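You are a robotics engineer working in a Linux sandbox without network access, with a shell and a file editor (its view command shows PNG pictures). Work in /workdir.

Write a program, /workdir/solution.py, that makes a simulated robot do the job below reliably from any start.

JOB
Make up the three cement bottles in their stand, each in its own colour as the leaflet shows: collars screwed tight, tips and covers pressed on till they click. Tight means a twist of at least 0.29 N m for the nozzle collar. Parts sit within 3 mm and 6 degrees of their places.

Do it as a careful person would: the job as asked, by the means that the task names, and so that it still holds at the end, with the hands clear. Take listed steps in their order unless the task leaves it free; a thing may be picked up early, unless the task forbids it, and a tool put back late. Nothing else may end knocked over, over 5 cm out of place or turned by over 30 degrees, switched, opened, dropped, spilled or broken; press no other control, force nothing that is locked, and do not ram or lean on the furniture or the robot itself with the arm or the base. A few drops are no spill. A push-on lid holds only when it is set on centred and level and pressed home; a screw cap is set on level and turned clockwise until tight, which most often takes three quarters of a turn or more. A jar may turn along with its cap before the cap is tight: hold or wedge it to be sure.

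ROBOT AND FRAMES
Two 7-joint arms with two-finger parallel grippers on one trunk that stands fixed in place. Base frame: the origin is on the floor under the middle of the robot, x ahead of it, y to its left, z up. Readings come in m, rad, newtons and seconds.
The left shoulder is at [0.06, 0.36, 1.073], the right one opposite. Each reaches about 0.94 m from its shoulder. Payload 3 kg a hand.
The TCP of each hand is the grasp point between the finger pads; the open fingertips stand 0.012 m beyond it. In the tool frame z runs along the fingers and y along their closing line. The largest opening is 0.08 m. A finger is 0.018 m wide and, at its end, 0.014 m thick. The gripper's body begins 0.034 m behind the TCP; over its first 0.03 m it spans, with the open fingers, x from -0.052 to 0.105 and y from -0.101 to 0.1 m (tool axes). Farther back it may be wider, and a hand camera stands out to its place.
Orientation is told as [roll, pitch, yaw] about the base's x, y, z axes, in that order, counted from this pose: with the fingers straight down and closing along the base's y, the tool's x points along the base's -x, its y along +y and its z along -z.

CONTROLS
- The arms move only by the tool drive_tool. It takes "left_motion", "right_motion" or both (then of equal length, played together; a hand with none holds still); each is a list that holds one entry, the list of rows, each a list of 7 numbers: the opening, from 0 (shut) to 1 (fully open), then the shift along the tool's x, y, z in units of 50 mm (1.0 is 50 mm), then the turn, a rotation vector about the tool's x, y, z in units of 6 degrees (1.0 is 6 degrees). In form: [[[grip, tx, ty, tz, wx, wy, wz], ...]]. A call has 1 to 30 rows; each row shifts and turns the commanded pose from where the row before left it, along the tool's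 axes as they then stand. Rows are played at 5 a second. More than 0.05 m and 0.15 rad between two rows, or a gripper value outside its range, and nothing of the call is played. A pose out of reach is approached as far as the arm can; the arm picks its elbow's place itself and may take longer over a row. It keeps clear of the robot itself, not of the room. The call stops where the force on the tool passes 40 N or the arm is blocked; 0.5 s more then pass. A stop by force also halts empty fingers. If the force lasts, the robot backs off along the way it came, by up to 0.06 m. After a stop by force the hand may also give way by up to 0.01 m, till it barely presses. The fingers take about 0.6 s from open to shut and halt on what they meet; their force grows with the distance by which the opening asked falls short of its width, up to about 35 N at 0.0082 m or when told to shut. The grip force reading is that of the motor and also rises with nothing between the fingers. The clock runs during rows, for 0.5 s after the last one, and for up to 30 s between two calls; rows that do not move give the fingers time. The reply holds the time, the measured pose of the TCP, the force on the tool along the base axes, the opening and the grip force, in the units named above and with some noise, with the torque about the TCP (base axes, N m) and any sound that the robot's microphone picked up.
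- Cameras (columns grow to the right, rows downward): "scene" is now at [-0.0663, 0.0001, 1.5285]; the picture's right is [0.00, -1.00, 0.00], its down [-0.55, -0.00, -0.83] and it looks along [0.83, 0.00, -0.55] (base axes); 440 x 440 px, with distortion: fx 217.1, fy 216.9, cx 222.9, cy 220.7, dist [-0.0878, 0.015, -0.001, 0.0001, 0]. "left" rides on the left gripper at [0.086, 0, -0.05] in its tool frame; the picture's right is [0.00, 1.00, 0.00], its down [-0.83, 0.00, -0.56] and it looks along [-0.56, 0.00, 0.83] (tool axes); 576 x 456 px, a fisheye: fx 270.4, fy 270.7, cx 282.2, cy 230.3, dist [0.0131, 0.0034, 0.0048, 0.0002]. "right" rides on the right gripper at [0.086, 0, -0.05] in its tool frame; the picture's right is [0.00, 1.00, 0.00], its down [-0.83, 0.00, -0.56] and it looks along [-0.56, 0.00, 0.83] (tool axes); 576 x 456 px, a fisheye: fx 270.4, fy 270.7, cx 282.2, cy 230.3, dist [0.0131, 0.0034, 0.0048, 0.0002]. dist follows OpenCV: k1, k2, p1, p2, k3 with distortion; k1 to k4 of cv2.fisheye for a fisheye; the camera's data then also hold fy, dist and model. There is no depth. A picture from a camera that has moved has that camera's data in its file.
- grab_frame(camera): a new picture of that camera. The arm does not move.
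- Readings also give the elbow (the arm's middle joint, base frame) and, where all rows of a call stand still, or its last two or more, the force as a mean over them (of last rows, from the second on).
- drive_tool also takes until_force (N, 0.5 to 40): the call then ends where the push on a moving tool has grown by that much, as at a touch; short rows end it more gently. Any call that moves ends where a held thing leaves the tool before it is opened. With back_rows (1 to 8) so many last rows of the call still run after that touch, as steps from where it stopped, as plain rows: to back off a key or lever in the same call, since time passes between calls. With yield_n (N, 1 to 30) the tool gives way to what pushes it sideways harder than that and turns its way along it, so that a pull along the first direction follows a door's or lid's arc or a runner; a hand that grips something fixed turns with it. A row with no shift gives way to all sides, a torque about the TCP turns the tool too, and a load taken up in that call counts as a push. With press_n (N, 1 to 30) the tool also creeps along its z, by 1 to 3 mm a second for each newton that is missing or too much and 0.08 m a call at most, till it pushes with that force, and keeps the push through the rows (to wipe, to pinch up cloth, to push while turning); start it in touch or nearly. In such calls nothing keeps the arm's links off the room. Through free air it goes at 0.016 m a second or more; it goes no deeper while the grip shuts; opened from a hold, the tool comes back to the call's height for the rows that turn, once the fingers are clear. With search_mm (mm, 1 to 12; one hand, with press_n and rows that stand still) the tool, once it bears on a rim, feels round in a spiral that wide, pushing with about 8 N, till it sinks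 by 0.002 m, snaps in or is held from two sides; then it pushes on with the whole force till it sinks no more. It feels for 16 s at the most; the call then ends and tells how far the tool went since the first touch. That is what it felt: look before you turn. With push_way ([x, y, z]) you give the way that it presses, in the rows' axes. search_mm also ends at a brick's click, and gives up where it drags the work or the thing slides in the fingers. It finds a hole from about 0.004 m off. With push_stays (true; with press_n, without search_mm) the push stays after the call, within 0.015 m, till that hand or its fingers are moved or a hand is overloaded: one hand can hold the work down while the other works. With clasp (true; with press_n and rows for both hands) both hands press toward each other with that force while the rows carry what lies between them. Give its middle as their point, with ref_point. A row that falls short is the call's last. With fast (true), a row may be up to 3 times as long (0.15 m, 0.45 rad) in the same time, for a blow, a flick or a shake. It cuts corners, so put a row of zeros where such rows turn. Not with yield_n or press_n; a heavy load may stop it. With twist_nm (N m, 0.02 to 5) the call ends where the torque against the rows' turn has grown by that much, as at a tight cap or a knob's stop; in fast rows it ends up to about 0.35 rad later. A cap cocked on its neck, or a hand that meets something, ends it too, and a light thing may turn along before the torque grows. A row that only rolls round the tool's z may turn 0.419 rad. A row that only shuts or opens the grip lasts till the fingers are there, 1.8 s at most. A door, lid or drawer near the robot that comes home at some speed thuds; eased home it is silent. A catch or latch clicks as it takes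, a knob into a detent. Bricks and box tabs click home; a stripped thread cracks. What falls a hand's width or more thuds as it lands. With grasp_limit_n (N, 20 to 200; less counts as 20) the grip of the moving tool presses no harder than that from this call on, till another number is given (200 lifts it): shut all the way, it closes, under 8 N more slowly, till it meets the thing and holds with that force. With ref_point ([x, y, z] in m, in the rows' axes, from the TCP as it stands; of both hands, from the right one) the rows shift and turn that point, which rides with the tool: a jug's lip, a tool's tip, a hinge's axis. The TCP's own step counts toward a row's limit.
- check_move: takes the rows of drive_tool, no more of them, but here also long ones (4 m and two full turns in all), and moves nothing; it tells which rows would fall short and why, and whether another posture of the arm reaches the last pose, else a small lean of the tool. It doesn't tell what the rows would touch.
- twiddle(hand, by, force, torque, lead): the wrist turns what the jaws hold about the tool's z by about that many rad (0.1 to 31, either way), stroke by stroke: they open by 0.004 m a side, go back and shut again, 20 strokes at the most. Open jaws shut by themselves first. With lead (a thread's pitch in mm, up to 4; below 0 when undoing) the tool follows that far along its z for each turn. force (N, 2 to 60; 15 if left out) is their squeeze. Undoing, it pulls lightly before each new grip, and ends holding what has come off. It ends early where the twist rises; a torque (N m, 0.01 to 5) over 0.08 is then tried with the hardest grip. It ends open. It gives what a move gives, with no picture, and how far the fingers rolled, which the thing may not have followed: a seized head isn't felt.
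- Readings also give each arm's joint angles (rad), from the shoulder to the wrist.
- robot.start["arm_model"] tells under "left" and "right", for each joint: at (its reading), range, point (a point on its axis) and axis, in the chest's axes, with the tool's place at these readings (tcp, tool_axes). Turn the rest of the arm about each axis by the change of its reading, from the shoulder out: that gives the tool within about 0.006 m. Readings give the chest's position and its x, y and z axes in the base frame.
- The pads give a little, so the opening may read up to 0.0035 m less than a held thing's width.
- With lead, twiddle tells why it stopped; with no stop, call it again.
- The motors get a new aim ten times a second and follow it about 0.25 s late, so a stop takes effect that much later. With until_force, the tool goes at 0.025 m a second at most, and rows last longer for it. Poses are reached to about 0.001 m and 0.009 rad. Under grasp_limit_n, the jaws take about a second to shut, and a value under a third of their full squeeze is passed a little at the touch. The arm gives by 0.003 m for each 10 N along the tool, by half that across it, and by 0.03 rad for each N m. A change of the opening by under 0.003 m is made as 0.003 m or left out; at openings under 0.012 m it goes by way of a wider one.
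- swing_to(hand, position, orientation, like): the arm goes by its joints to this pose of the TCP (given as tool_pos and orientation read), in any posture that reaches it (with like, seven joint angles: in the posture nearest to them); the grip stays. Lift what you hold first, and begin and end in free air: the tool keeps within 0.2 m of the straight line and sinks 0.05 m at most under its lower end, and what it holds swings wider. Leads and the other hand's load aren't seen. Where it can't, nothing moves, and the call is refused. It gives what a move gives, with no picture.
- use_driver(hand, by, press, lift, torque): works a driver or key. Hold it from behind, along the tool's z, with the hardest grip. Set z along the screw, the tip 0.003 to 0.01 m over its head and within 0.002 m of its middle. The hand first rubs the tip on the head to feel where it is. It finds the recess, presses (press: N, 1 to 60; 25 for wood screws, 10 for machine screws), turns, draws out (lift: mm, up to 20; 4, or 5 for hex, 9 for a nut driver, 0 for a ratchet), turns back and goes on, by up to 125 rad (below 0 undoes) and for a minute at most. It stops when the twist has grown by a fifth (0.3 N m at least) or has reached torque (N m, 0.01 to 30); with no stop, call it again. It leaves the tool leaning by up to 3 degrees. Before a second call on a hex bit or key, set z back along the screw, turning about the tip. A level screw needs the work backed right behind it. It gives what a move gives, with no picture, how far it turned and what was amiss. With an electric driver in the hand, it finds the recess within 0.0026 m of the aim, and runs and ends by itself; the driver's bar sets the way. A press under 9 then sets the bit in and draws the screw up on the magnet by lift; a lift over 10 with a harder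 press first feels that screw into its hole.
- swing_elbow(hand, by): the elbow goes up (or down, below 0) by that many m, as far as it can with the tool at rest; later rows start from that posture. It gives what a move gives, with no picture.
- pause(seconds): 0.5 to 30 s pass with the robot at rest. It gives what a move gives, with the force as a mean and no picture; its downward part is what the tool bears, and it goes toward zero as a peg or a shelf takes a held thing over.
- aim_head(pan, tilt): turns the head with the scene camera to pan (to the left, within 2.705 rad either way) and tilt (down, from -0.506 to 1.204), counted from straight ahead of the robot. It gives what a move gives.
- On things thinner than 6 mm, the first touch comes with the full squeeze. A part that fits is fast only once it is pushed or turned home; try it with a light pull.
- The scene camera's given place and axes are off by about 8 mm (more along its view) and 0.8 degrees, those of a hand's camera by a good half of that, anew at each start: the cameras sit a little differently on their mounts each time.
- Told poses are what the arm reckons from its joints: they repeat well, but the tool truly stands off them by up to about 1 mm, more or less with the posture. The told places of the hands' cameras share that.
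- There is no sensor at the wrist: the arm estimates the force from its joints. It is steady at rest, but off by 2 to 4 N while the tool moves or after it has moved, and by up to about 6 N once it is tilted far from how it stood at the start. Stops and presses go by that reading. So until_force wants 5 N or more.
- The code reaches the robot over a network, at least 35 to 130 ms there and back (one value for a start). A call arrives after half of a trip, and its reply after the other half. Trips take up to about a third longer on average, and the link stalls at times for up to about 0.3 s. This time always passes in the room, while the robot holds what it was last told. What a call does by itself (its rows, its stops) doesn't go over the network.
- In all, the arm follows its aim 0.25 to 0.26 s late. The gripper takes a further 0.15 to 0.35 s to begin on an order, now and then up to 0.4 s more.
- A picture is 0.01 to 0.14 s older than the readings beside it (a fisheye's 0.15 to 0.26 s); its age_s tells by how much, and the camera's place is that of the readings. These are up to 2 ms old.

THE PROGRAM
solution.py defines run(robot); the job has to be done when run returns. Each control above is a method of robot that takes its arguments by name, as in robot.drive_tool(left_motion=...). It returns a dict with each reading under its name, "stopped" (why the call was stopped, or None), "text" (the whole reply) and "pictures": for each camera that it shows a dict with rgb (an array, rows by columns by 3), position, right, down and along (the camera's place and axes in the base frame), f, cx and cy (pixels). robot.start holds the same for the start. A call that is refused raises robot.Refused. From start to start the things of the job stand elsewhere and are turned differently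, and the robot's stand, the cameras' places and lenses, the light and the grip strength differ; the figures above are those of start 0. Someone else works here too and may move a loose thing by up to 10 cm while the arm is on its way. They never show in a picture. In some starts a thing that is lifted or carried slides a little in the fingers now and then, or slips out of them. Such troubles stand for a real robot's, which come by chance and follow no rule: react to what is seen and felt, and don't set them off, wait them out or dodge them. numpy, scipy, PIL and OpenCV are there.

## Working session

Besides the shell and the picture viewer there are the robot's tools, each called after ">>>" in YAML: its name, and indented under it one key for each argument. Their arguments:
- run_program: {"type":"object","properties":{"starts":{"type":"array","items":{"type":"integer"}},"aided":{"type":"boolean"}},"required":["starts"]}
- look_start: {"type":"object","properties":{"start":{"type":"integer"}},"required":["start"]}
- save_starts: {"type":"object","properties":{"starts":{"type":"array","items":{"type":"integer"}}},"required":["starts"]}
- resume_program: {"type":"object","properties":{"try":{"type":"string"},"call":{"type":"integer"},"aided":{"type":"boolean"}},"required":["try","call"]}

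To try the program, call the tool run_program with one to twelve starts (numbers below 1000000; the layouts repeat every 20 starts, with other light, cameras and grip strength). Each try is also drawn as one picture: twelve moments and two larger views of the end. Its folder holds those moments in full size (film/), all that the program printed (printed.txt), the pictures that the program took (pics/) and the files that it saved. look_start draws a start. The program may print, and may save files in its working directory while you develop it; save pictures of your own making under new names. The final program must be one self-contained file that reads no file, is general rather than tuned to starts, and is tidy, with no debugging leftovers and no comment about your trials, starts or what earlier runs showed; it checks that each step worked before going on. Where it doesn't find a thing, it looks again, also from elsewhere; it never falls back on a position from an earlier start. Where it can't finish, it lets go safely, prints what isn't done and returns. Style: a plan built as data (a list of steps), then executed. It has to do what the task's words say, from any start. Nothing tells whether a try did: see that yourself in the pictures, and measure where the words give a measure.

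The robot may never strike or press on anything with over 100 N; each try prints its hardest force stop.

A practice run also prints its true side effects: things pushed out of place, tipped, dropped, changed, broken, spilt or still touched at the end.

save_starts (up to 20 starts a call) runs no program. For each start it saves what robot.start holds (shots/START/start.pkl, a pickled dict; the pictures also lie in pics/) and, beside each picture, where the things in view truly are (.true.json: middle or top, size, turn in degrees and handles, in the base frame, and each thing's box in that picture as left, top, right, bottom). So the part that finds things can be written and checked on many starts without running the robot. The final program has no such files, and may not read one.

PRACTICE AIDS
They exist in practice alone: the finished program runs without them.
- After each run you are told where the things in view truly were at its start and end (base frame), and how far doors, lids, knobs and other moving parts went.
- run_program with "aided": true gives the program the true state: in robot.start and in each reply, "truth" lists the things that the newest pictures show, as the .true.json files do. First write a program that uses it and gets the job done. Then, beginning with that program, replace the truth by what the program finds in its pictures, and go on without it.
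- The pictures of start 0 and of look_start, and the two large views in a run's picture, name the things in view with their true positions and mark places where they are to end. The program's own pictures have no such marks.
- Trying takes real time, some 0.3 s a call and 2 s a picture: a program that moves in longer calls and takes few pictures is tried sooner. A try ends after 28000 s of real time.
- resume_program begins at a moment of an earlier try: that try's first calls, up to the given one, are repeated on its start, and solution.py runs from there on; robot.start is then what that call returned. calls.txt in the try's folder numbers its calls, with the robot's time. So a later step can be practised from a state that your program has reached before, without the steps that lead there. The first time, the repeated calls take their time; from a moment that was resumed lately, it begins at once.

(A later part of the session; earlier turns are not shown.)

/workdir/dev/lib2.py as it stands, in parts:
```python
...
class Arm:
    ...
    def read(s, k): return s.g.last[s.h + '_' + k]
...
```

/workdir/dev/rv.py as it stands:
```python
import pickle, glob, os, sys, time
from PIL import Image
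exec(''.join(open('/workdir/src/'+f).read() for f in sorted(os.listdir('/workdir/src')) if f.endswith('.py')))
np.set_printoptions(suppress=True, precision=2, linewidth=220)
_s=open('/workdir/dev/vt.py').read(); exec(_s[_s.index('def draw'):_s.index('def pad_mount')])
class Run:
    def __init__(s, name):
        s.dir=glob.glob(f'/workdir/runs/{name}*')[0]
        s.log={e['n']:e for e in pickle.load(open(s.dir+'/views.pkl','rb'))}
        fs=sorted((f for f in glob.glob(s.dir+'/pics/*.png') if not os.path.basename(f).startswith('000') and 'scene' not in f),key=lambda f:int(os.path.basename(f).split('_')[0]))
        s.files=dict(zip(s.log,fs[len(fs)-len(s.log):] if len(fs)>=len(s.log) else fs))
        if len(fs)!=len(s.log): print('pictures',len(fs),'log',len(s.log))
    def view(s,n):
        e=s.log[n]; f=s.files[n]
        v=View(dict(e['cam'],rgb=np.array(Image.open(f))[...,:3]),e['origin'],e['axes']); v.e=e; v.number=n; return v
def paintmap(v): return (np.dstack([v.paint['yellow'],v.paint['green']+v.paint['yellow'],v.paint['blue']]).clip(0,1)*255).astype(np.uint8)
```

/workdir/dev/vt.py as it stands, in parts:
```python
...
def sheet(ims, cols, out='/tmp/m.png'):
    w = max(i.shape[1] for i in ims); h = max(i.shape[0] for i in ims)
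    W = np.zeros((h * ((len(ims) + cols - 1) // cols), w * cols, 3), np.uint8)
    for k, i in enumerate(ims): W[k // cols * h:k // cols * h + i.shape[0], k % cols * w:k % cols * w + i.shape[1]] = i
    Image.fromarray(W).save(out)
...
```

```bash
cd /workdir; grep -v 'not found\|search cpu' runs/028_start5/printed.txt | cut -c1-330 | sed -n 14,32p; echo;  grep -v 'not found\|search cpu' runs/028_start2/printed.txt | cut -c1-230 | sed -n 1,24p; echo; grep -v 'not found\|search cpu' runs/028_start3/printed.txt | cut -c1-230 | sed -n 14,45p; grep -h 'found yellow bottle' runs/028*/printed.txt | grep -v not
```

```text
      found blue bottle [718.1 384.4 731. ] iou 0.76 err [-1.9 -0.6  3. ] tilt 0.0/0 yaw -90.0
      found green bottle [808.5 329.6 728.8] iou 0.86 err [-1.5 -0.4  0.8] tilt 0.0/0 yaw -90.0
== #30 t=37 real 68 cpu 7: stand the blue bottle in its pocket
   grasp blue bottle left cost 0.01 yaw 0 lean 0 cam 0.00 goal 0 cpu 0.6
   #38 blue bottle ok [720.2 384.6 727.9] moved 3.7 m 0.79 sh 0.95 err [ 0.  -0.4 -0.1] tilt 0.3/0 yaw -90.0
   grasp blue bottle left cost 0.00 yaw 0 lean 0 cam 0.00 goal 0 cpu 0.7
   #55 load False d [ 0.3 -0.1 -0.2] rot [0.1 0.4 0. ] m 0.71 sh 0.97 w 41.3 | prior err [ 0.2  0.1 -0. ] tilt 0.3/0 yaw -90.0 | fit err [0.2 0.  0.2] tilt 0.3/0 yaw -90.0
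   #62 stand ok [755.   54.4 755. ] yaw 0.1 m 0.89 [([0.755, 0.055, 0.742], -90.0)]
   #62 load False d [ 0.3 -0.1 -0.2] rot [0.1 0.4 0. ] m 0.72 sh 0.96 w 41.3 | prior err [-0.3 -0.   0.2] tilt 0.1/0 yaw -105.0 | fit err [-0.4 -0.   0.3] tilt 0.4/0 yaw -105.0
   #68 load False d [ 0.5 -0.1 -0.2] rot [0.1 0.5 0. ] m 0.69 sh 0.96 w 41.3 | prior err [-0.8 -0.4 -0.4] tilt 0.1/0 yaw -105.0 | fit err [-1.  -0.5 -0.2] tilt 0.5/0 yaw -105.0
   #69 drive_tool stopped in row 4 (left hand): the force on the tool changed by as much as was asked; the c []
   #70 drive_tool stopped in row 2 (left hand): it sank and bears again, or is held from two sides; the comm ['the left tool went since the first touch: [0.0063, -0.0024, -0.0052]']
stand the blue bottle in its pocket: the blue bottle stopped 14 mm short of the floor of its pocket
== #70 t=92 real 173 cpu 11: back off
== #71 t=93 real 177 cpu 11: stand the blue bottle in its pocket
   #77 stand ok [754.8  54.4 755.1] yaw 0.1 m 0.86 [([0.755, 0.055, 0.742], -90.0)]
   #77 load True d [ 4.   0.4 -0.1] rot [-0.4  6.5 -0. ] m 0.50 sh 0.99 w 41.3 | prior err [ 1.8 -0.7 -0.1] tilt 0.1/10 yaw -105.0 | fit err [ 2.1 -0.6 -0.2] tilt 6.6/10 yaw -105.0
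   #86 load True d [ 4.3 -0.6 -0.7] rot [ 0.5  4.  -0.1] m 0.72 sh 0.98 w 41.3 | prior err [ 1.6 -0.3 -0.8] tilt 0.0/4 yaw -105.0 | fit err [-0.1 -0.1 -0.6] tilt 4.1/4 yaw -105.0
   #93 load False d [ 0.3 -0.  -0.1] rot [ 0.   0.1 -0. ] m 0.70 sh 0.97 w 41.3 | prior err [-0.1 -0.5  0. ] tilt 0.3/0 yaw -105.0 | fit err [-0.2 -0.5  0.1] tilt 0.4/0 yaw -105.0

== #0 t=0 real 0 cpu 1: find the stand and the parts
   #12 stand NO [ 516.6  116.6 1078.9] yaw 36.0 m 0.00 [([0.755, 0.055, 0.742], -90.0)]
   #12 stand ok [756.3  51.9 756.6] yaw -0.3 m 0.96 [([0.755, 0.055, 0.742], -90.0)]
      found blue collar [ 829.2 -306.5  727.3] iou 0.90 err [-0.8 -1.5 -0.9] tilt 0.0/0 yaw -90.0
      found blue tip [ 749.7 -236.1  736.2] iou 0.83 err [-0.3 -1.1  0.6] tilt 0.0/0 yaw -90.0
      found blue cover [ 679.8 -285.6  737. ] iou 0.90 err [-0.2 -0.6  1. ] tilt 0.0/0 yaw -90.0
      found green collar [ 828.5 -186.2  728.5] iou 0.87 err [-1.5 -1.2  0.2] tilt 0.0/0 yaw -90.0
      found green tip [ 749.1 -285.9  738. ] iou 0.82 err [-0.9 -0.9  2.4] tilt 0.0/0 yaw -90.0
      found green cover [ 679.5 -235.6  737.6] iou 0.89 err [-0.5 -0.6  1.6] tilt 0.0/0 yaw -90.0
      found yellow bottle [742.4 -13.6 739.6] iou 0.59 err [-103.3 -356.6  -26.4] tilt 90.0/0 yaw -90.0
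      found yellow collar [ 829.  -246.5  727.4] iou 0.93 err [-1.  -1.5 -0.9] tilt 0.0/0 yaw -90.0
      found yellow tip [ 750.4 -185.7  735.5] iou 0.82 err [ 0.4 -0.7 -0.1] tilt 0.0/0 yaw -90.0
      found yellow cover [ 680.2 -185.3  736.1] iou 0.90 err [ 0.2 -0.3  0.1] tilt 0.0/0 yaw -90.0
      found blue bottle [722.6 383.3 730.2] iou 0.75 err [ 2.6 -1.7  2.2] tilt 0.0/0 yaw -90.0
      found green bottle [810.8 327.5 731.1] iou 0.85 err [ 0.8 -2.5  3.1] tilt 0.0/0 yaw -90.0
== #30 t=38 real 69 cpu 7: stand the blue bottle in its pocket
   grasp blue bottle left cost 0.01 yaw 0 lean 0 cam 0.00 goal 0 cpu 0.6
   #38 blue bottle NO [720.3 387.2 737.6] moved 8.7 m 0.08 sh 0.00 err [50.6 -4.2  9.5] tilt 1.2/0 yaw -83.0
      found blue bottle [671.1 388.8 731. ] iou 0.71 err [ 2.1 -2.2  3. ] tilt 0.0/0 yaw -83.0
   grasp blue bottle left cost 0.01 yaw 0 lean 0 cam 0.00 goal 0 cpu 0.6
   #54 blue bottle ok [670.8 390.  728.7] moved 2.7 m 0.88 sh 0.96 err [ 1.2 -0.9  0.7] tilt 0.8/0 yaw -83.0
   grasp blue bottle left cost 0.01 yaw 0 lean 0 cam 0.00 goal 0 cpu 0.6
   #69 load False d [ 0.9 -0.1 -0.6] rot [ 0.2 -0.3  0. ] m 0.71 sh 0.97 w 41.0 | prior err [ 1.  -0.5  1.3] tilt 0.8/0 yaw -83.0 | fit err [-0.1 -0.4  1.9] tilt 1.1/0 yaw -83.0
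   #76 stand ok [755.1  54.  756.7] yaw -0.3 m 0.84 [([0.755, 0.055, 0.742], -90.0)]

      found blue bottle [720.4 384.3 730.9] iou 0.75 err [ 0.4 -0.7  2.9] tilt 0.0/0 yaw -90.0
      found green bottle [807.9 329.6 732.1] iou 0.87 err [-2.1 -0.4  4.1] tilt 0.0/0 yaw -90.0
== #30 t=35 real 58 cpu 7: stand the blue bottle in its pocket
   grasp blue bottle left cost 0.01 yaw 0 lean 0 cam 0.00 goal 0 cpu 0.6
   #38 blue bottle ok [720.5 384.4 728.9] moved 2.0 m 0.87 sh 0.94 err [ 0.1 -0.6  0.9] tilt 0.6/0 yaw -90.0
   grasp blue bottle left cost 0.00 yaw 0 lean 0 cam 0.00 goal 0 cpu 0.6
   #57 load False d [ 0.1 -0.1  0.4] rot [0.1 0.1 0. ] m 0.72 sh 0.98 w 41.4 | prior err [-0.2 -0.7  0.8] tilt 0.6/0 yaw -90.0 | fit err [-0.3 -0.8  0.4] tilt 0.6/0 yaw -90.0
   #64 stand ok [755.4  54.2 756.2] yaw 0.2 m 0.89 [([0.755, 0.055, 0.742], -90.0)]
   #64 load False d [ 0.2 -0.1  0.4] rot [0.1 0.1 0. ] m 0.74 sh 0.96 w 41.4 | prior err [ 0.4 -0.8  0.5] tilt 0.3/1 yaw -105.0 | fit err [ 0.2 -0.8  0.2] tilt 0.4/1 yaw -105.0
   #72 load False d [ 0.4 -0.2  0.3] rot [0.2 0.2 0. ] m 0.74 sh 0.96 w 41.4 | prior err [ 0.3 -1.   1.2] tilt 0.3/0 yaw -105.0 | fit err [ 0.1 -1.   0.9] tilt 0.0/0 yaw -105.0
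   #73 drive_tool stopped in row 8 (left hand): the force on the tool changed by as much as was asked; the c []
   #83 blue bottle ok [755.2 129.8 734.8] moved 0.2 m 0.70 sh 0.83 err [ 0.  -1.1  0.8] tilt 0.3/0 yaw -105.0
== #83 t=86 real 146 cpu 10: stand the green bottle in its pocket
   grasp green bottle left cost 0.01 yaw 0 lean 0 cam 0.00 goal 0 cpu 0.7
   #91 green bottle ok [810.8 329.4 728.9] moved 4.4 m 0.87 sh 0.97 err [ 0.2 -0.5  0.9] tilt 0.9/0 yaw -90.0
   grasp green bottle left cost 0.00 yaw 0 lean 0 cam 0.00 goal 0 cpu 0.7
   #110 load False d [ 0.4 -0.2  0.3] rot [0.2 0.2 0. ] m 0.75 sh 0.98 w 41.4 | prior err [-0.2 -0.4  1.1] tilt 0.9/0 yaw -90.0 | fit err [-0.5 -0.5  0.8] tilt 0.7/0 yaw -90.0
   #119 stand ok [755.5  53.7 755.8] yaw 0.2 m 0.73 [([0.755, 0.055, 0.742], -90.0)]
   #119 load False d [ 0.4 -0.2  0.4] rot [0.2 0.3 0. ] m 0.69 sh 0.98 w 41.4 | prior err [ 0.1 -0.9  0.4] tilt 0.1/1 yaw -120.0 | fit err [-0.2 -0.9  0. ] tilt 0.3/1 yaw -120.0
   #125 load False d [ 0.4 -0.3  0.7] rot [0.3 0.6 0. ] m 0.66 sh 0.97 w 41.4 | prior err [ 0.6 -0.2  1. ] tilt 0.1/1 yaw -120.0 | fit err [ 0.5 -0.3  0.3] tilt 0.5/1 yaw -120.0
   #126 drive_tool stopped in row 7 (left hand): the force on the tool changed by as much as was asked; the c []
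   #136 green bottle ok [754.9  53.6 735.3] moved 0.5 m 0.72 sh 0.83 err [-0.6 -0.   1.3] tilt 1.0/0 yaw -120.0
== #136 t=137 real 227 cpu 15: stand the yellow bottle in its pocket
   grasp yellow bottle left cost 1.54 yaw -164 lean 36 cam 0.52 goal 2 cpu 0.9
   #145 yellow bottle NO [738.5 -20.2 745. ] moved 5.6 m 0.09 sh 0.00 err [-52.1 -87.5 -27. ] tilt 90.0/0 yaw -120.0
      found yellow bottle [814.7 442.5 725.3] iou 0.90 err [ 4.7  7.5 -2.7] tilt 0.0/0 yaw -90.0
   grasp yellow bottle left cost 0.01 yaw 0 lean 0 cam 0.00 goal 0 cpu 0.5
   #163 yellow bottle ok [810.5 434.4 728.7] moved 9.8 m 0.75 sh 0.91 err [ 0.2 -0.5  0.7] tilt 0.6/0 yaw -90.0
   grasp yellow bottle left cost 0.01 yaw 0 lean 0 cam 0.00 goal 0 cpu 0.6
   #179 load False d [ 0.   0.1 -0.7] rot [-0.2  0.  -0. ] m 0.72 sh 0.97 w 41.5 | prior err [-0.  -0.7 -0.9] tilt 0.7/0 yaw -90.0 | fit err [-0.  -0.7 -0.2] tilt 0.5/0 yaw -90.0
   #188 stand ok [755.3  54.1 755.5] yaw 0.1 m 0.70 [([0.755, 0.055, 0.742], -90.0)]
   #188 load False d [ 0.   0.1 -0.7] rot [-0.1  0.1 -0. ] m 0.72 sh 0.97 w 41.5 | prior err [-0.4 -0.6 -0. ] tilt 0.3/1 yaw -120.0 | fit err [-0.4 -0.6  0.7] tilt 0.4/1 yaw -120.0
      found yellow bottle [807.9 435.6 729.6] iou 0.82 err [-2.1  0.6  1.6] tilt 0.0/0 yaw -90.0
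      found yellow bottle [799.6 354.1 729. ] iou 0.83 err [-0.4  1.1  1. ] tilt 0.0/0 yaw -112.0
      found yellow bottle [738.2 -16.3 742.5] iou 0.56 err [-107.5 -359.2  -23.5] tilt 90.0/0 yaw -90.0
      found yellow bottle [738.9 -15.3 742. ] iou 0.56 err [ -51.8 -158.3  -30. ] tilt 90.0/0 yaw -105.0
      found yellow bottle [736.6 -18.1 744.3] iou 0.57 err [ -54.1 -161.1  -27.7] tilt 90.0/0 yaw -105.0
      found yellow bottle [667.5 -40.9 741.1] iou 0.57 err [ -51.8 -157.9  -30.9] tilt 90.0/0 yaw -105.0
      found yellow bottle [742.4 -13.6 739.6] iou 0.59 err [-103.3 -356.6  -26.4] tilt 90.0/0 yaw -90.0
      found yellow bottle [740.1 -15.5 742.3] iou 0.57 err [-105.6 -358.5  -23.7] tilt 90.0/0 yaw -90.0
      found yellow bottle [814.7 442.5 725.3] iou 0.90 err [ 4.7  7.5 -2.7] tilt 0.0/0 yaw -90.0
      found yellow bottle [742.7 -12.7 737.2] iou 0.57 err [-103.  -355.7  -28.8] tilt 90.0/0 yaw -90.0
      found yellow bottle [739.3 -15.1 741.2] iou 0.57 err [-106.4 -358.1  -24.8] tilt 90.0/0 yaw -90.0
```

```bash
cd /workdir; cat > /tmp/a.py <<'E'
exec(open('/workdir/dev/rv.py').read())
r=Run('028_start1')
ns=[n for n in r.log if 100<n<140]
print(ns)
ims=[]
for n in ns[1:]:
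    v=r.view(n); ims.append(cv2.resize(v.rgb.astype(np.uint8),None,fx=0.75,fy=0.75))
    print(n, v.e['place'], [(t['name'][:6],t['centre'],t['tilt']) for t in v.e['truth'] if 'banded' in t['name']])
sheet(ims,3)
E
python3 /tmp/a.py; sed -n 100,126p runs/028_start1/calls.txt
```

```text
[101, 105, 112, 115, 120, 124, 139]
105 [0.81 0.33 0.81] [('blue-b', [0.755, 0.13, 0.772], 0), ('green-', [0.81, 0.329, 0.796], 0), ('yellow', [0.81, 0.435, 0.766], 0)]
112 [0.69 0.29 0.9 ] [('blue-b', [0.755, 0.13, 0.772], 0), ('green-', [0.787, 0.383, 0.749], 90), ('yellow', [0.81, 0.435, 0.766], 0)]
115 [0.69 0.37 0.9 ] [('blue-b', [0.755, 0.13, 0.772], 0), ('green-', [0.787, 0.383, 0.749], 90), ('yellow', [0.81, 0.435, 0.766], 0)]
120 [0.77 0.39 0.81] [('blue-b', [0.755, 0.13, 0.772], 0), ('green-', [0.787, 0.383, 0.749], 90), ('yellow', [0.811, 0.435, 0.766], 1)]
124 [0.81 0.42 0.79] [('blue-b', [0.755, 0.13, 0.772], 0), ('green-', [0.787, 0.383, 0.749], 90), ('yellow', [0.671, 0.815, 0.025], 91)]
139 [0.79 0.39 0.75] [('blue-b', [0.755, 0.13, 0.772], 0), ('green-', [0.787, 0.383, 0.749], 90), ('yellow', [0.671, 0.815, 0.025], 91)]
100 114.9 s pause
101 115.1 s grab_frame
102 117.0 s drive_tool
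103 118.8 s drive_tool
104 120.0 s pause
105 120.1 s grab_frame
106 122.3 s drive_tool
107 124.0 s drive_tool
108 125.7 s drive_tool
109 127.3 s drive_tool
110 128.2 s drive_tool
111 129.3 s pause
112 129.4 s grab_frame
113 131.0 s drive_tool
114 132.2 s pause
115 132.3 s grab_frame
116 134.1 s drive_tool
117 137.0 s drive_tool
118 138.4 s drive_tool
119 139.6 s pause
120 139.7 s grab_frame
121 140.9 s drive_tool
122 141.8 s drive_tool
123 142.9 s pause
124 143.0 s grab_frame
125 144.9 s drive_tool
126 145.9 s drive_tool
```

View /tmp/m.png

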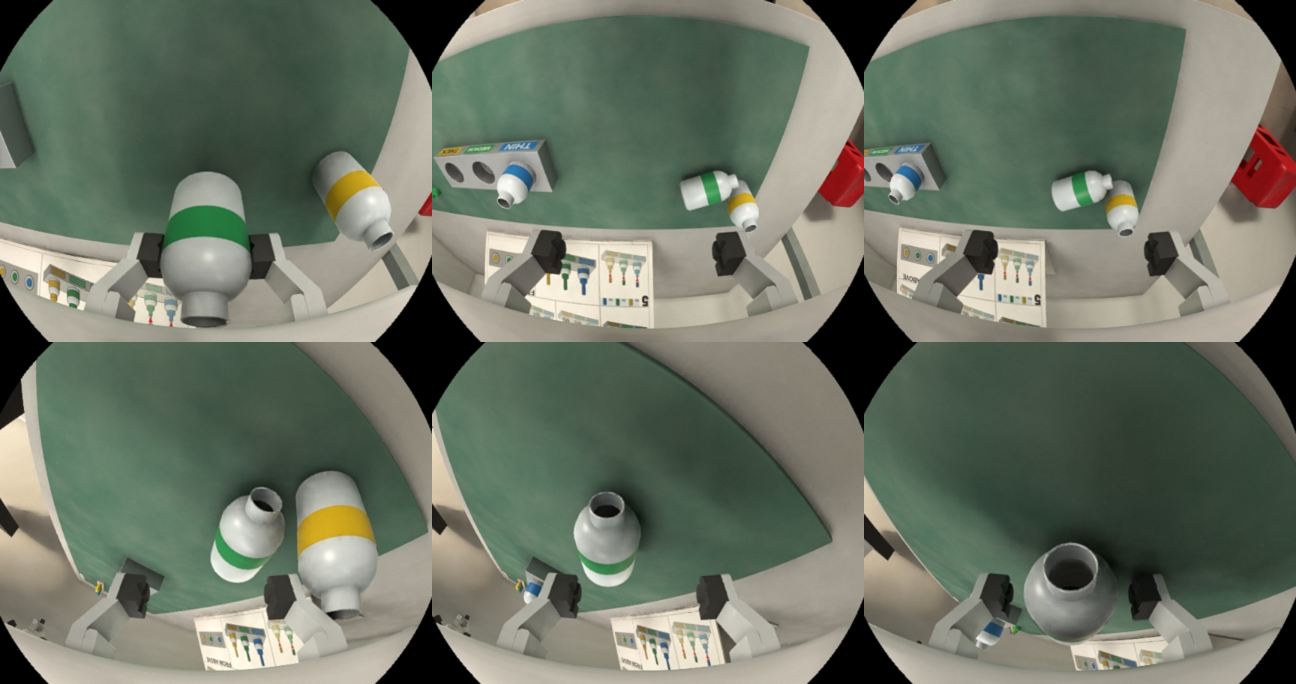

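```bash
cd /workdir; cat > /tmp/a.py <<'E'
exec(open('/workdir/dev/rv.py').read())
import re
Y=dict(blue=0.13,green=0.055,yellow=-0.02)
for s in range(6):
    r=Run(f'028_start{s}')
    txt=open(r.dir+'/printed.txt').read()
    marks=[(int(m.group(1)),m.group(2)) for m in re.finditer(r'== #(\d+) .*?: (.*)',txt)]
    def rel(n,col):
        out=None
        for k in r.log:
            if k>n: break
            T=r.log[k]['truth']
            b=[t for t in T if 'banded' in t['name'] and abs(t['centre'][1]-Y[col])<0.01]; c=[t for t in T if 'collar' in t['name'] and abs(t['centre'][1]-Y[col])<0.01 and t['centre'][2]>0.8]
            if b and c: out=(c[0]['yaw']-b[0]['yaw'])
        return out
    for col in Y:
        i=[k for k,m in enumerate(marks) if m[1]==f'screw the {col} collar down']; j=[k for k,m in enumerate(marks) if m[1]==f'tighten the {col} collar']
        if not i: continue
        a,b,c=rel(marks[i[0]][0],col),rel(marks[j[0]][0],col),rel(marks[j[0]+1][0],col)
        w=lambda x:(x+180)%360-180
        seg=txt[txt.index(f'tighten the {col} collar'):]; seg=seg[:seg.index('\n==')]
        tw=re.findall(r'twist (\S+) L (\S+) R (\S+) lag (\S+)',seg)
        print(s,col,'set',w(a),'turn after run-down',1080+w(a-b),'end',1080+w(a-c))
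        print('     L  ',' '.join(('|' if t[0]!='3' else '')+t[1]+('|' if t[0]!='3' else '') for t in tw))
        print('     -R ',' '.join(('|' if t[0]!='3' else '')+f'{-float(t[2]):.2f}'+('|' if t[0]!='3' else '') for t in tw))
E
python3 /tmp/a.py
```

```text
0 blue set -47.0 turn after run-down 1069.0 end 1079.0
     L   0.12 0.06 0.17 0.18 0.28 0.17 |-0.03| 0.26 0.23 0.40 0.64 0.29 0.33 |0.01| 0.26 0.45 0.49 0.48 0.28 0.32 |-0.01| 0.37 0.43 0.47 0.38 0.39 0.22 |0.03| 0.36 0.48 0.45 |0.16|
     -R  0.46 0.54 0.51 0.52 0.70 0.63 |0.28| 0.60 0.50 0.64 0.69 0.63 0.46 |0.28| 0.52 0.67 0.64 0.59 0.52 0.48 |0.22| 0.70 0.78 0.76 0.72 0.75 0.69 |0.37| 0.78 0.84 0.80 |0.60|
0 green set 59.0 turn after run-down 1060.0 end 1079.0
     L   0.12 0.18 0.24 0.20 0.18 0.31 |0.12| 0.16 0.42 0.28 0.38 0.28 0.24 |-0.03| 0.49 0.42 0.38 0.22 0.36 0.52 |0.30| 0.19 0.15 0.45 0.52 0.57 |0.39|
     -R  0.47 0.52 0.55 0.55 0.60 0.58 |0.41| 0.58 0.62 0.78 0.76 0.72 0.66 |0.50| 0.77 0.73 0.66 0.57 0.57 0.92 |0.73| 0.54 0.44 0.64 0.87 0.96 |0.64|
0 yellow set 82.0 turn after run-down 1057.0 end 1070.0
     L   0.28 0.21 0.08 0.20 0.33 0.37 |-0.06|
     -R  0.51 0.56 0.59 0.64 0.69 0.73 |0.42|
1 blue set -25.0 turn after run-down 1065.0 end 1080.0
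     L   -0.06 0.03 0.08 0.24 0.16 0.25 |0.01| 0.41 0.47 0.54 |0.34|
     -R  -0.07 -0.04 0.01 0.02 0.01 0.06 |-0.16| 0.40 0.45 0.55 |0.28|
2 blue set -53.0 turn after run-down 1069.0 end 1080.0
     L   0.22 0.16 0.02 0.08 0.07 0.22 |0.08| 0.47 |0.15|
     -R  0.57 0.59 0.61 0.61 0.71 0.84 |0.63| 0.95 |0.77|
2 green set 89.0 turn after run-down 1060.0 end 1079.0
     L   0.14 0.18 0.18 0.16 0.27 0.30 |-0.06| 0.26 0.14 0.35 0.17 0.08 0.44 |0.06| 0.29 0.40 0.32 0.69 |0.23|
     -R  0.49 0.55 0.60 0.63 0.59 0.66 |0.45| 0.56 0.55 0.52 0.59 0.35 0.80 |0.51| 0.49 0.66 0.67 0.98 |0.76|
3 blue set -45.0 turn after run-down 1073.0 end 1080.0
     L   0.34 0.42 0.43 0.42 0.53 0.55 |0.28| 0.41 0.45 0.42 0.39 0.31 0.47 |0.26| 0.57 0.55 0.40 0.44 0.39 0.52 |0.30| 0.46 0.37 0.52 0.60 0.51 0.48 |0.25|
     -R  -0.01 0.01 0.04 0.09 0.24 0.28 |-0.00| 0.15 0.18 0.12 0.08 0.06 0.24 |0.05| 0.22 0.20 0.18 0.12 0.06 0.21 |0.02| 0.19 0.10 0.15 0.20 0.14 0.09 |-0.12|
3 green set 90.0 turn after run-down 1064.0 end 1081.0
     L   0.19 0.25 0.30 0.19 0.27 0.33 |0.08| 0.30 0.31 0.50 0.46 |0.20|
     -R  -0.04 -0.02 0.03 0.02 0.08 0.13 |-0.12| 0.12 0.10 0.27 0.13 |-0.12|
3 yellow set 46.0 turn after run-down 1059.0 end 1071.0
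     L   0.23 0.33 0.36 0.34 0.41 0.46 |0.28| 0.47 |0.25|
     -R  -0.01 0.03 0.08 0.05 0.11 0.16 |-0.04| 0.12 |-0.08|
4 blue set -45.0 turn after run-down 1072.0 end 1081.0
     L   0.36 0.44 0.34 0.42 0.58 0.52 |0.27|
     -R  0.26 0.27 0.29 0.32 0.51 0.45 |0.21|
4 green set 92.0 turn after run-down 1063.0 end 1079.0
     L   0.25 0.17 0.29 0.45 0.47 0.50 |0.28| 0.48 |0.19|
     -R  0.35 0.40 0.44 0.46 0.52 0.51 |0.29| 0.58 |0.31|
5 blue set -46.0 turn after run-down 1069.0 end 1080.0
     L   0.31 0.21 0.22 0.21 0.36 0.28 |0.11| 0.41 0.47 0.45 0.41 0.33 0.32 |0.09| 0.49 0.50 0.46 |0.22|
     -R  0.85 0.91 0.88 0.89 1.07 1.08 |0.90| 1.10 1.02 1.08 1.10 1.03 1.00 |0.73| 1.03 1.06 1.03 |0.76|
5 green set 90.0 turn after run-down 1065.0 end 1080.0
     L   0.20 0.16 0.26 0.31 0.34 0.35 |0.19| 0.43 0.52 0.50 0.44 0.37 0.25 |0.03| 0.42 0.43 0.43 |0.20|
     -R  0.64 0.68 0.70 0.76 0.79 0.80 |0.57| 0.76 0.89 0.89 0.79 0.71 0.64 |0.42| 1.09 1.14 1.10 |0.82|
```

```bash
cd /workdir; for d in runs/01[3-9]* runs/02[0-4]*; do echo $d $(wc -l < $d/printed.txt) $(grep -c -i 'tz\|torque\|tw' $d/printed.txt); done; head -c 5000 runs/020_start0/printed.txt
```

```text
runs/013_start0 91 0
runs/014_start0 6 0
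runs/015_start0 10 0
runs/016_start0 9 0
runs/017_start0 61 0
runs/018_start0 24 0
runs/019_start0 44 0
runs/020_start0 20 0
runs/021_start0 40 0
runs/022_start0 2 0
runs/023_start0 20 0
runs/024_start0 133 0
[[-2.86234, 2.86234], [-1.72788, 1.72788], [-2.86234, 2.86234], [0.10472, 3.03687], [-2.86234, 2.86234], [-0.57596, 3.12414], [-3.64774, 2.07694]]
[ 0.946  0.576 -0.3    2.033 -2.313  1.009 -0.276] [0.2189, -0.181, 1.2952] None
front [ 0.6604 -0.0197  0.9201] F [ 1.3 -1.7 -1.6] T [-0.73  0.12 -0.04] w 0.0576 | yellow-b [0.756, -0.02, 0.772] y175.0 t0 
[ 0.89   0.897 -0.255  1.841 -2.332  1.084 -0.152] [0.2631, -0.142, 1.2079]
low [ 0.6795 -0.0205  0.8   ] F [-2.7 -2.2  0.2] T [-0.65  0.47  0.02] w 0.0576 |  
low [ 0.7003 -0.0202  0.7838] F [-2.1 -1.5 -2.3] T [-0.68  0.19 -0.06] w 0.0576 | yellow-b [0.756, -0.02, 0.772] y175.0 t0; nozzle c [0.756, -0.02, 0.816] y-111.0 t0 
[ 0.859  0.969 -0.253  1.747 -2.337  1.058 -0.155] [0.2751, -0.142, 1.1862]
at [ 0.7478 -0.0202  0.7829] F [-0.9 -1.3 -1.5] T [-0.61  0.29 -0.03] w 0.0576 | yellow-b [0.756, -0.02, 0.772] y175.0 t0; nozzle c [0.756, -0.02, 0.816] y-111.0 t0 
[ 0.794  1.052 -0.262  1.567 -2.351  0.97  -0.202] [0.2949, -0.151, 1.1599]
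held [ 0.7478 -0.0201  0.7829] F [-0.9 -1.6 -1.6] T [-0.56  0.27 -0.03] w 0.0408 | yellow-b [0.756, -0.02, 0.772] y175.0 t0; nozzle c [0.756, -0.02, 0.816] y-111.0 t0 
L at [ 0.7555 -0.0202  0.8155] F [-1.2 -0.9  2.8] T [ 0.14  0.05 -0.01] w 0.0404 | yellow-b [0.756, -0.021, 0.772] y175.0 t0; nozzle c [0.756, -0.021, 0.816] y-111.0 t0 
L grips [ 0.7552 -0.0214  0.8154] F [-0.3 -1.2  2.3] T [ 0.23  0.14 -0.24] w 0.0252 | yellow-b [0.756, -0.021, 0.772] y175.0 t0; nozzle c [0.756, -0.021, 0.816] y-111.0 t0 
0 yaw [0.004, 0.003, 0.665] 38.0 TL [ 0.09  0.07 -0.21] TR [-0.8   0.31 -0.23] FL [-1.9 -0.4  1.5] FR [-1.3 -1.1 -0.9] [('yellow', 175.0), ('nozzle', -113.0)] []
1 yaw [0.003, 0.004, 0.634] 36.0 TL [ 0.23  0.11 -0.14] TR [-0.78  0.32 -0.25] FL [-2. -1.  2.] FR [-0.7 -1.3 -0.9] [('yellow', 175.0), ('nozzle', -115.0)] []
2 yaw [0.004, 0.003, 0.593] 34.1 TL [ 0.21  0.05 -0.05] TR [-0.8   0.33 -0.21] FL [-0.4 -0.4  1. ] FR [-1.2 -1.3 -0.7] [('yellow', 175.0), ('nozzle', -117.0)] []
3 yaw [0.004, 0.004, 0.564] 32.1 TL [-0.09  0.15  0.14] TR [-0.78  0.3  -0.23] FL [-0.9  0.4  1. ] FR [-1.1 -1.2 -0.9] [('yellow', 175.0), ('nozzle', -119.0)] []
4 yaw [0.004, 0.003, 0.525] 30.1 TL [ 0.17 -0.12 -0.06] TR [-0.8   0.32 -0.23] FL [-1.  -1.2  0.9] FR [-1.3 -1.3 -0.7] [('yellow', 175.0), ('nozzle', -121.0)] []
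5 yaw [0.004, 0.003, 0.49] 28.1 TL [ 0.01  0.11 -0.33] TR [-0.8   0.32 -0.22] FL [-1.6 -0.2  0.9] FR [-0.9 -1.2 -0.9] [('yellow', 175.0), ('nozzle', -123.0)] []
6 yaw [0.004, 0.003, 0.456] 26.1 TL [ 0.2  -0.08 -0.02] TR [-0.79  0.33 -0.29] FL [-1.9 -0.4  0.6] FR [-0.8 -1.3 -0.9] [('yellow', 175.0), ('nozzle', -125.0)] []
7 yaw [0.003, 0.004, 0.426] 24.2 TL [ 0.19  0.08 -0.2 ] TR [-0.81  0.32 -0.3 ] FL [-2.1 -0.9  1.1] FR [-1.  -1.  -0.8] [('yellow', 175.0), ('nozzle', -127.0)] []
```

```bash
cd /workdir; cut -c1-220 runs/021_start0/printed.txt; echo; cut -c1-220 runs/018_start0/printed.txt | head -30; cut -c1-200 runs/019_start0/printed.txt | tail -32
```

```text
open TL [ 0.11 -0.13 -0.04] TR [-0.81  0.34 -0.17]
shut TL [-0.02 -0.15 -0.18] TR [-0.75  0.35 -0.18]
0 0 yaw 39.4 39.0 TL 0.06 TR -0.34 FL [-1.8 -1.6  2.6] FR [-0.7 -1.3 -0.3] [0.079, 1.518, -3.067] [('y', 175.0), ('n', -129.0)] []
0 1 yaw 36.6 36.0 TL 0.22 TR -0.38 FL [-2.  -1.   2.4] FR [-0.8 -1.  -0.4] [0.081, 1.518, -3.067] [('y', 174.0), ('n', -132.0)] []
0 2 yaw 33.7 33.0 TL 0.13 TR -0.47 FL [-2.9 -1.9  2. ] FR [-0.7 -0.9 -0.5] [0.084, 1.519, -3.067] [('y', 174.0), ('n', -135.0)] []
0 3 yaw 30.8 30.0 TL 0.26 TR -0.49 FL [-1.1 -0.7  1.6] FR [-0.7 -0.9 -0.5] [0.086, 1.518, -3.065] [('y', 174.0), ('n', -138.0)] []
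0 4 yaw 28.1 27.0 TL 0.18 TR -0.53 FL [-0.3 -0.8  1.2] FR [-1.  -0.9 -0.4] [0.086, 1.518, -3.065] [('y', 174.0), ('n', -140.0)] []
0 5 yaw 25.2 24.0 TL 0.28 TR -0.61 FL [ 0.  -1.4  2.7] FR [-0.9 -0.8 -0.5] [0.086, 1.518, -3.067] [('y', 174.0), ('n', -142.0)] []
open TL [ 0.08  0.18 -0.09] TR [-0.73  0.46  0.04]
shut TL [ 0.4  -0.07 -0.19] TR [-0.71  0.45  0.01]
1 0 yaw 39.5 39.0 TL 0.14 TR -0.32 FL [ 0.2 -1.6  2.9] FR [-0.6 -1.4  0. ] [0.084, 1.518, -3.072] [('y', 174.0), ('n', -143.0)] []
1 1 yaw 36.7 36.0 TL 0.4 TR -0.4 FL [-1.4 -1.1  2.1] FR [-0.3 -1.4 -0.1] [0.091, 1.519, -3.065] [('y', 174.0), ('n', -146.0)] []
1 2 yaw 33.6 33.0 TL 0.3 TR -0.4 FL [-1.2 -0.2  1.4] FR [-0.4 -1.8 -0.3] [0.089, 1.519, -3.067] [('y', 174.0), ('n', -147.0)] []
1 3 yaw 30.5 30.0 TL 0.38 TR -0.35 FL [-1.1 -1.5  2.2] FR [-0.4 -1.8 -0.3] [0.093, 1.518, -3.061] [('y', 174.0), ('n', -147.0)] []
1 4 yaw 27.5 27.0 TL 0.3 TR -0.3 FL [-1.7 -1.8  1.7] FR [-0.1 -1.6 -0.3] [0.087, 1.518, -3.065] [('y', 174.0), ('n', -147.0)] []
1 5 yaw 24.5 24.0 TL 0.16 TR -0.23 FL [-0.9 -1.4  2. ] FR [-0.4 -1.7 -0.3] [0.093, 1.519, -3.058] [('y', 174.0), ('n', -147.0)] []
open TL [ 0.17  0.12 -0.07] TR [-0.58  0.42  0.13]
shut TL [-0.03 -0.09 -0.02] TR [-0.4   0.34  0.07]
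2 0 yaw 39.9 39.0 TL 0.43 TR -0.41 FL [-0.5 -1.4  1.8] FR [-0.9 -1.5  0.5] [0.086, 1.518, -3.072] [('y', 174.0), ('n', -147.0)] []
2 1 yaw 36.9 36.0 TL 0.44 TR -0.42 FL [ 0.4 -0.5  1.5] FR [-0.8 -1.7  0.3] [0.091, 1.518, -3.065] [('y', 174.0), ('n', -150.0)] []
2 2 yaw 33.9 33.0 TL 0.49 TR -0.42 FL [-0.7 -1.5  2.7] FR [-0.7 -1.8  0.2] [0.091, 1.518, -3.067] [('y', 174.0), ('n', -153.0)] []
2 3 yaw 30.7 30.0 TL 0.59 TR -0.43 FL [-0.6 -1.   1.3] FR [-0.8 -1.9  0.1] [0.091, 1.518, -3.068] [('y', 174.0), ('n', -154.0)] []
2 4 yaw 27.9 27.0 TL 0.26 TR -0.38 FL [-1.3 -1.2  1.5] FR [-0.8 -1.4  0. ] [0.092, 1.519, -3.063] [('y', 174.0), ('n', -153.0)] []
2 5 yaw 24.6 24.0 TL 0.47 TR -0.35 FL [-0.6 -2.4  0.7] FR [-0.8 -1.3 -0.2] [0.094, 1.519, -3.06] [('y', 174.0), ('n', -153.0)] []
open TL [ 0.12 -0.1  -0.04] TR [-0.65  0.43 -0.03]
shut TL [ 0.12 -0.1  -0.04] TR [-0.63  0.44 -0.03]
3 0 yaw 39.9 39.0 TL 0.37 TR -0.63 FL [-1.6 -1.8  1.9] FR [-0.7 -0.8  0.4] [0.089, 1.518, -3.07] [('y', 174.0), ('n', -154.0)] []
3 1 yaw 36.9 36.0 TL 0.57 TR -0.8 FL [-0.4 -0.8  1.6] FR [-0.1 -0.8  0.6] [0.082, 1.519, -3.08] [('y', 172.0), ('n', -155.0)] []
3 2 yaw 33.9 33.0 TL 0.5 TR -0.79 FL [-2.2 -0.8  2.1] FR [ 0.6 -1.   0.5] [0.073, 1.519, -3.088] [('y', 169.0), ('n', -158.0)] []
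3 3 yaw 31.0 30.0 TL 0.54 TR -0.82 FL [-2.4 -3.2  1.2] FR [ 1.6 -0.6  0.6] [0.086, 1.52, -3.075] [('y', 167.0), ('n', -161.0)] []
3 4 yaw 28.1 27.0 TL 0.51 TR -0.86 FL [-0.8 -2.6  1.7] FR [ 2.  -1.3  0.5] [0.092, 1.52, -3.072] [('y', 166.0), ('n', -162.0)] []
3 5 yaw 24.9 24.0 TL 0.56 TR -0.78 FL [-1.1 -1.7  1.9] FR [ 2.1 -1.1  0.5] [0.099, 1.518, -3.063] [('y', 166.0), ('n', -162.0)] []
open TL [ 0.   -0.04 -0.14] TR [-0.6   0.16 -0.28]
shut TL [ 0.06  0.13 -0.04] TR [-0.6   0.39 -0.42]
4 0 yaw 39.4 39.0 TL 0.26 TR -0.7 FL [-1.5  0.1  2.1] FR [2.1 0.5 0.9] [0.063, 1.518, -3.091] [('y', 166.0), ('n', -161.0)] []
4 1 yaw 36.7 36.0 TL 0.36 TR -0.71 FL [-1.7 -1.6  1.5] FR [2.1 0.6 0.6] [0.063, 1.517, -3.091] [('y', 166.0), ('n', -161.0)] []
4 2 yaw 34.0 33.0 TL 0.58 TR -0.86 FL [-1.4  0.3  1.1] FR [1.9 0.4 1.4] [0.07, 1.519, -3.091] [('y', 166.0), ('n', -162.0)] []
4 3 yaw 31.0 30.0 TL 0.62 TR -1.01 FL [-0.4 -0.3  1. ] FR [2.2 0.7 1.2] [0.063, 1.518, -3.101] [('y', 165.0), ('n', -162.0)] []
4 4 yaw 28.0 27.0 TL 0.67 TR -1.03 FL [-2.3 -1.4  0.1] FR [1.8 0.9 1.5] [0.059, 1.519, -3.105] [('y', 165.0), ('n', -162.0)] []
4 5 yaw 24.8 24.0 TL 0.38 TR -0.94 FL [-1.5 -1.9  2.9] FR [1.7 0.6 2.3] [0.068, 1.519, -3.093] [('y', 166.0), ('n', -162.0)] []

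released [6.507e-01 3.000e-04 8.413e-01] F [ 1.3 -0.9  0.2] T [-0.12  0.39  0.08] w 0.0448 | nozzle c [0.651, 0.001, 0.743] y-89.0 t0 
L holds [0.6512 0.0015 0.8724] F [-0.8 -1.5  1.2] T [ 0.28 -0.02 -0.18] w 0.0256 | nozzle c [0.651, 0.002, 0.874] y-89.0 t1 
over [0.7557 0.1296 0.8278] F [-1.6 -1.4  2.7] T [0.13 0.   0.07] w 0.0256 | nozzle c [0.756, 0.129, 0.829] y-39.0 t1 
  q [ 0.387  0.874 -0.087  1.382  0.082  0.89   1.152] [5.236, -1.222] [0.3361, 0.255, 1.213]
touch [0.7554 0.1299 0.8219] F [-1.4 -0.6  3.6] T [ 0.25  0.28 -0.06] w 0.0256 |  >> stopped in row 7 (left hand): the force on the tool changed by as much as was asked; the commanded p
stroke 0 [0.7555 0.1292 0.8197] F [-3.2 -0.3 10.4] T [ 0.05  0.24 -0.01] w 0.0256 | blue-ban [0.756, 0.13, 0.772] y-97.0 t1; nozzle c [0.756, 0.129, 0.821] y33.0 t1 
go left [0.7555 0.1292 0.8257] err [-0.2  0.2 -5. ]  F [-1.8 -1.3  1.5]
Traceback (most recent call last):
  File "solution.py", line 120, in run
    L.play([(np.array([c[0], c[1], c[2] - 0.002]), L.aR @ rotv([0, 0, -D(12) * (i + 1)])) for i in range(1)])
    ~~~~~~^^^^^^^^^^^^^^^^^^^^^^^^^^^^^^^^^^^^^^^^^^^^^^^^^^^^^^^^^^^^^^^^^^^^^^^^^^^^^^^^^^^^^^^^^^^^^^^^^^^
  File "solution.py", line 45, in play
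    rep = s.g.note(s.r.drive_tool(**{s.h + '_motion': [rows]}, **kw))
                   ~~~~~~~~~~~~~~^^^^^^^^^^^^^^^^^^^^^^^^^^^^^^^^^^^
Refused: row 1 steps farther than a row can; nothing moved
go left [0.7567 0.1287 0.8203] err [-0.4  0.3 -4.9]  F [-1.1 -0.6  1.9]
done [0.7559 0.1293 0.9152] F [-0.8 -2.1  0.6] T [ 0.21 -0.07 -0.03] w 0.0404 | blue-ban [0.756, 0.13, 0.772] y-134.0 t0; nozzle c [0.756, 0.13, 0.817] y-89.0 t0 
[-0.199  0.897  0.75   1.347 -0.63   1.138 -3.527] [0.35, 0.3609, 1.2232]
released [ 0.6494 -0.0004  0.8428] F [ 0.2 -2.2 -0.2] T [0.03 0.06 0.03] w 0.0448 | nozzle c [0.649, 0.0, 0.743] y-90.0 t0 
L holds [0.6484 0.0001 0.8724] F [-1.1 -1.9  1.9] T [ 0.09 -0.06 -0.19] w 0.0256 | nozzle c [0.649, 0.0, 0.874] y-90.0 t2 
over [0.7547 0.0543 0.8279] F [-1.8 -0.1  2.6] T [ 0.05 -0.1  -0.04] w 0.0256 | nozzle c [0.755, 0.055, 0.83] y-40.0 t2 
  q [ 0.372  0.974  0.063  1.196 -0.056  0.977  1.306] [5.236, -0.873] [0.3452, 0.2431, 1.1829]
touch [0.7543 0.0552 0.8213] F [-1.4 -0.4  3.4] T [ 0.19  0.12 -0.1 ] w 0.0256 |  >> stopped in row 7 (left hand): the force on the tool changed by as much as was asked; the commanded p
stroke 0 [0.7553 0.0541 0.8192] F [-0.7 -1.3 10.3] T [0.08 0.25 0.01] w 0.0256 | green-ba [0.756, 0.055, 0.772] y-104.0 t1; nozzle c [0.755, 0.054, 0.821] y32.0 t2; bottle s [0.756, 0.055, 0.742] y-90
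go left [0.7553 0.0541 0.8252] err [-0.5  0.4 -5.5]  F [-3.  -1.6  2.1]
stroke 1 [0.7565 0.0556 0.8167] F [-3.3 -0.8  7.5] T [ 0.17  0.14 -0.03] w 0.0248 | green-ba [0.757, 0.056, 0.772] y-111.0 t0; nozzle c [0.757, 0.056, 0.819] y103.0 t0; bottle s [0.756, 0.055, 0.742] 
stroke 2 [0.7562 0.0549 0.8152] F [-2.  -0.8  9.9] T [ 0.02 -0.07 -0.15] w 0.0252 | green-ba [0.756, 0.055, 0.772] y-119.0 t0; nozzle c [0.756, 0.055, 0.817] y176.0 t1; bottle s [0.756, 0.055, 0.742] 
go left [0.7562 0.0549 0.8212] err [-0.1  0.4 -5.3]  F [-2.1  0.3  0.7]
stroke 3 [0.7568 0.0548 0.8123] F [-3.5 -0.9 12.5] T [ 0.19  0.19 -0.05] w 0.0252 | green-ba [0.757, 0.056, 0.772] y176.0 t0; nozzle c [0.757, 0.056, 0.815] y-112.0 t0; bottle s [0.756, 0.055, 0.742] 
go left [0.7568 0.0548 0.8183] err [-1.   0.  -5.5]  F [-1.  -0.6  2.9]
done [0.7556 0.0555 0.9123] F [-1.9 -1.4  3.3] T [ 0.01 -0.2  -0.06] w 0.0404 | green-ba [0.756, 0.056, 0.772] y176.0 t0; nozzle c [0.756, 0.056, 0.815] y-112.0 t0; bottle s [0.756, 0.055, 0.742] y-90
[-0.028  0.988  0.721  1.166 -0.627  1.201 -3.468] [0.3593, 0.3139, 1.195]
released [ 0.6492 -0.0006  0.8477] F [ 1.9 -1.8 -0.6] T [-0.08  0.37 -0.14] w 0.0448 | nozzle c [0.649, -0.003, 0.743] y-116.0 t0 
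L holds [ 0.6485 -0.0036  0.8724] F [-0.4 -1.   2.1] T [ 0.05  0.11 -0.16] w 0.0256 | nozzle c [0.649, -0.004, 0.874] y-116.0 t3 
over [ 0.7553 -0.0204  0.8285] F [-0.7 -1.3  1.4] T [ 0.13 -0.03 -0.01] w 0.0256 | nozzle c [0.756, -0.021, 0.83] y-66.0 t3 
  q [ 0.485  1.154  0.031  0.86  -0.03   1.127  1.386] [5.236, -0.698] [0.3441, 0.2069, 1.126]
touch [ 0.7558 -0.021   0.8216] F [-0.8 -0.4  2.7] T [ 0.08  0.11 -0.06] w 0.0256 |  >> stopped in row 7 (left hand): the force on the tool changed by as much as was asked; the commanded p
stroke 0 [ 0.7561 -0.0203  0.8191] F [-1.8 -1.3 10.3] T [ 0.32 -0.21 -0.07] w 0.0256 | yellow-b [0.756, -0.02, 0.772] y-102.0 t1; nozzle c [0.756, -0.02, 0.821] y6.0 t1 
go left [ 0.7561 -0.0203  0.8251] err [-0.5 -0.2 -5.6]  F [ 0.4 -0.3  3.6]
stroke 1 [ 0.7563 -0.0209  0.8171] F [-3.8 -0.7 10.9] T [ 0.23 -0.08 -0.27] w 0.0248 | yellow-b [0.757, -0.021, 0.772] y-111.0 t0; nozzle c [0.757, -0.021, 0.819] y78.0 t0 
go left [ 0.7563 -0.0209  0.8231] err [-0.8  0.2 -6. ]  F [ 0.7 -1.2  1.6]
stroke 2 [ 0.7558 -0.0209  0.8146] F [0.1 0.2 8.9] T [0.27 0.05 0.02] w 0.0256 | yellow-b [0.756, -0.021, 0.772] y-118.0 t0; nozzle c [0.756, -0.021, 0.817] y150.0 t0 
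go left [ 0.7558 -0.0209  0.8206] err [-0.3  0.  -5.8]  F [ 1.  -0.4  3. ]
stroke 3 [ 0.7571 -0.0212  0.8132] F [-4.   2.4  8.6] T [ 0.25 -0.07  0.08] w 0.0252 | yellow-b [0.757, -0.02, 0.772] y176.0 t1; nozzle c [0.757, -0.021, 0.815] y-137.0 t1 
go left [ 0.7571 -0.0212  0.8192] err [-0.2 -0.1 -5.8]  F [-1.2 -0.3  3.2]
done [ 0.7568 -0.0217  0.9136] F [-1.3 -2.2  1.7] T [ 0.22 -0.03 -0.05] w 0.04 | yellow-b [0.756, -0.02, 0.772] y176.0 t0; nozzle c [0.756, -0.02, 0.815] y-137.0 t0 
[ 0.253  1.114  0.552  0.819 -0.51   1.307 -3.492] [0.3539, 0.2389, 1.1492]
```

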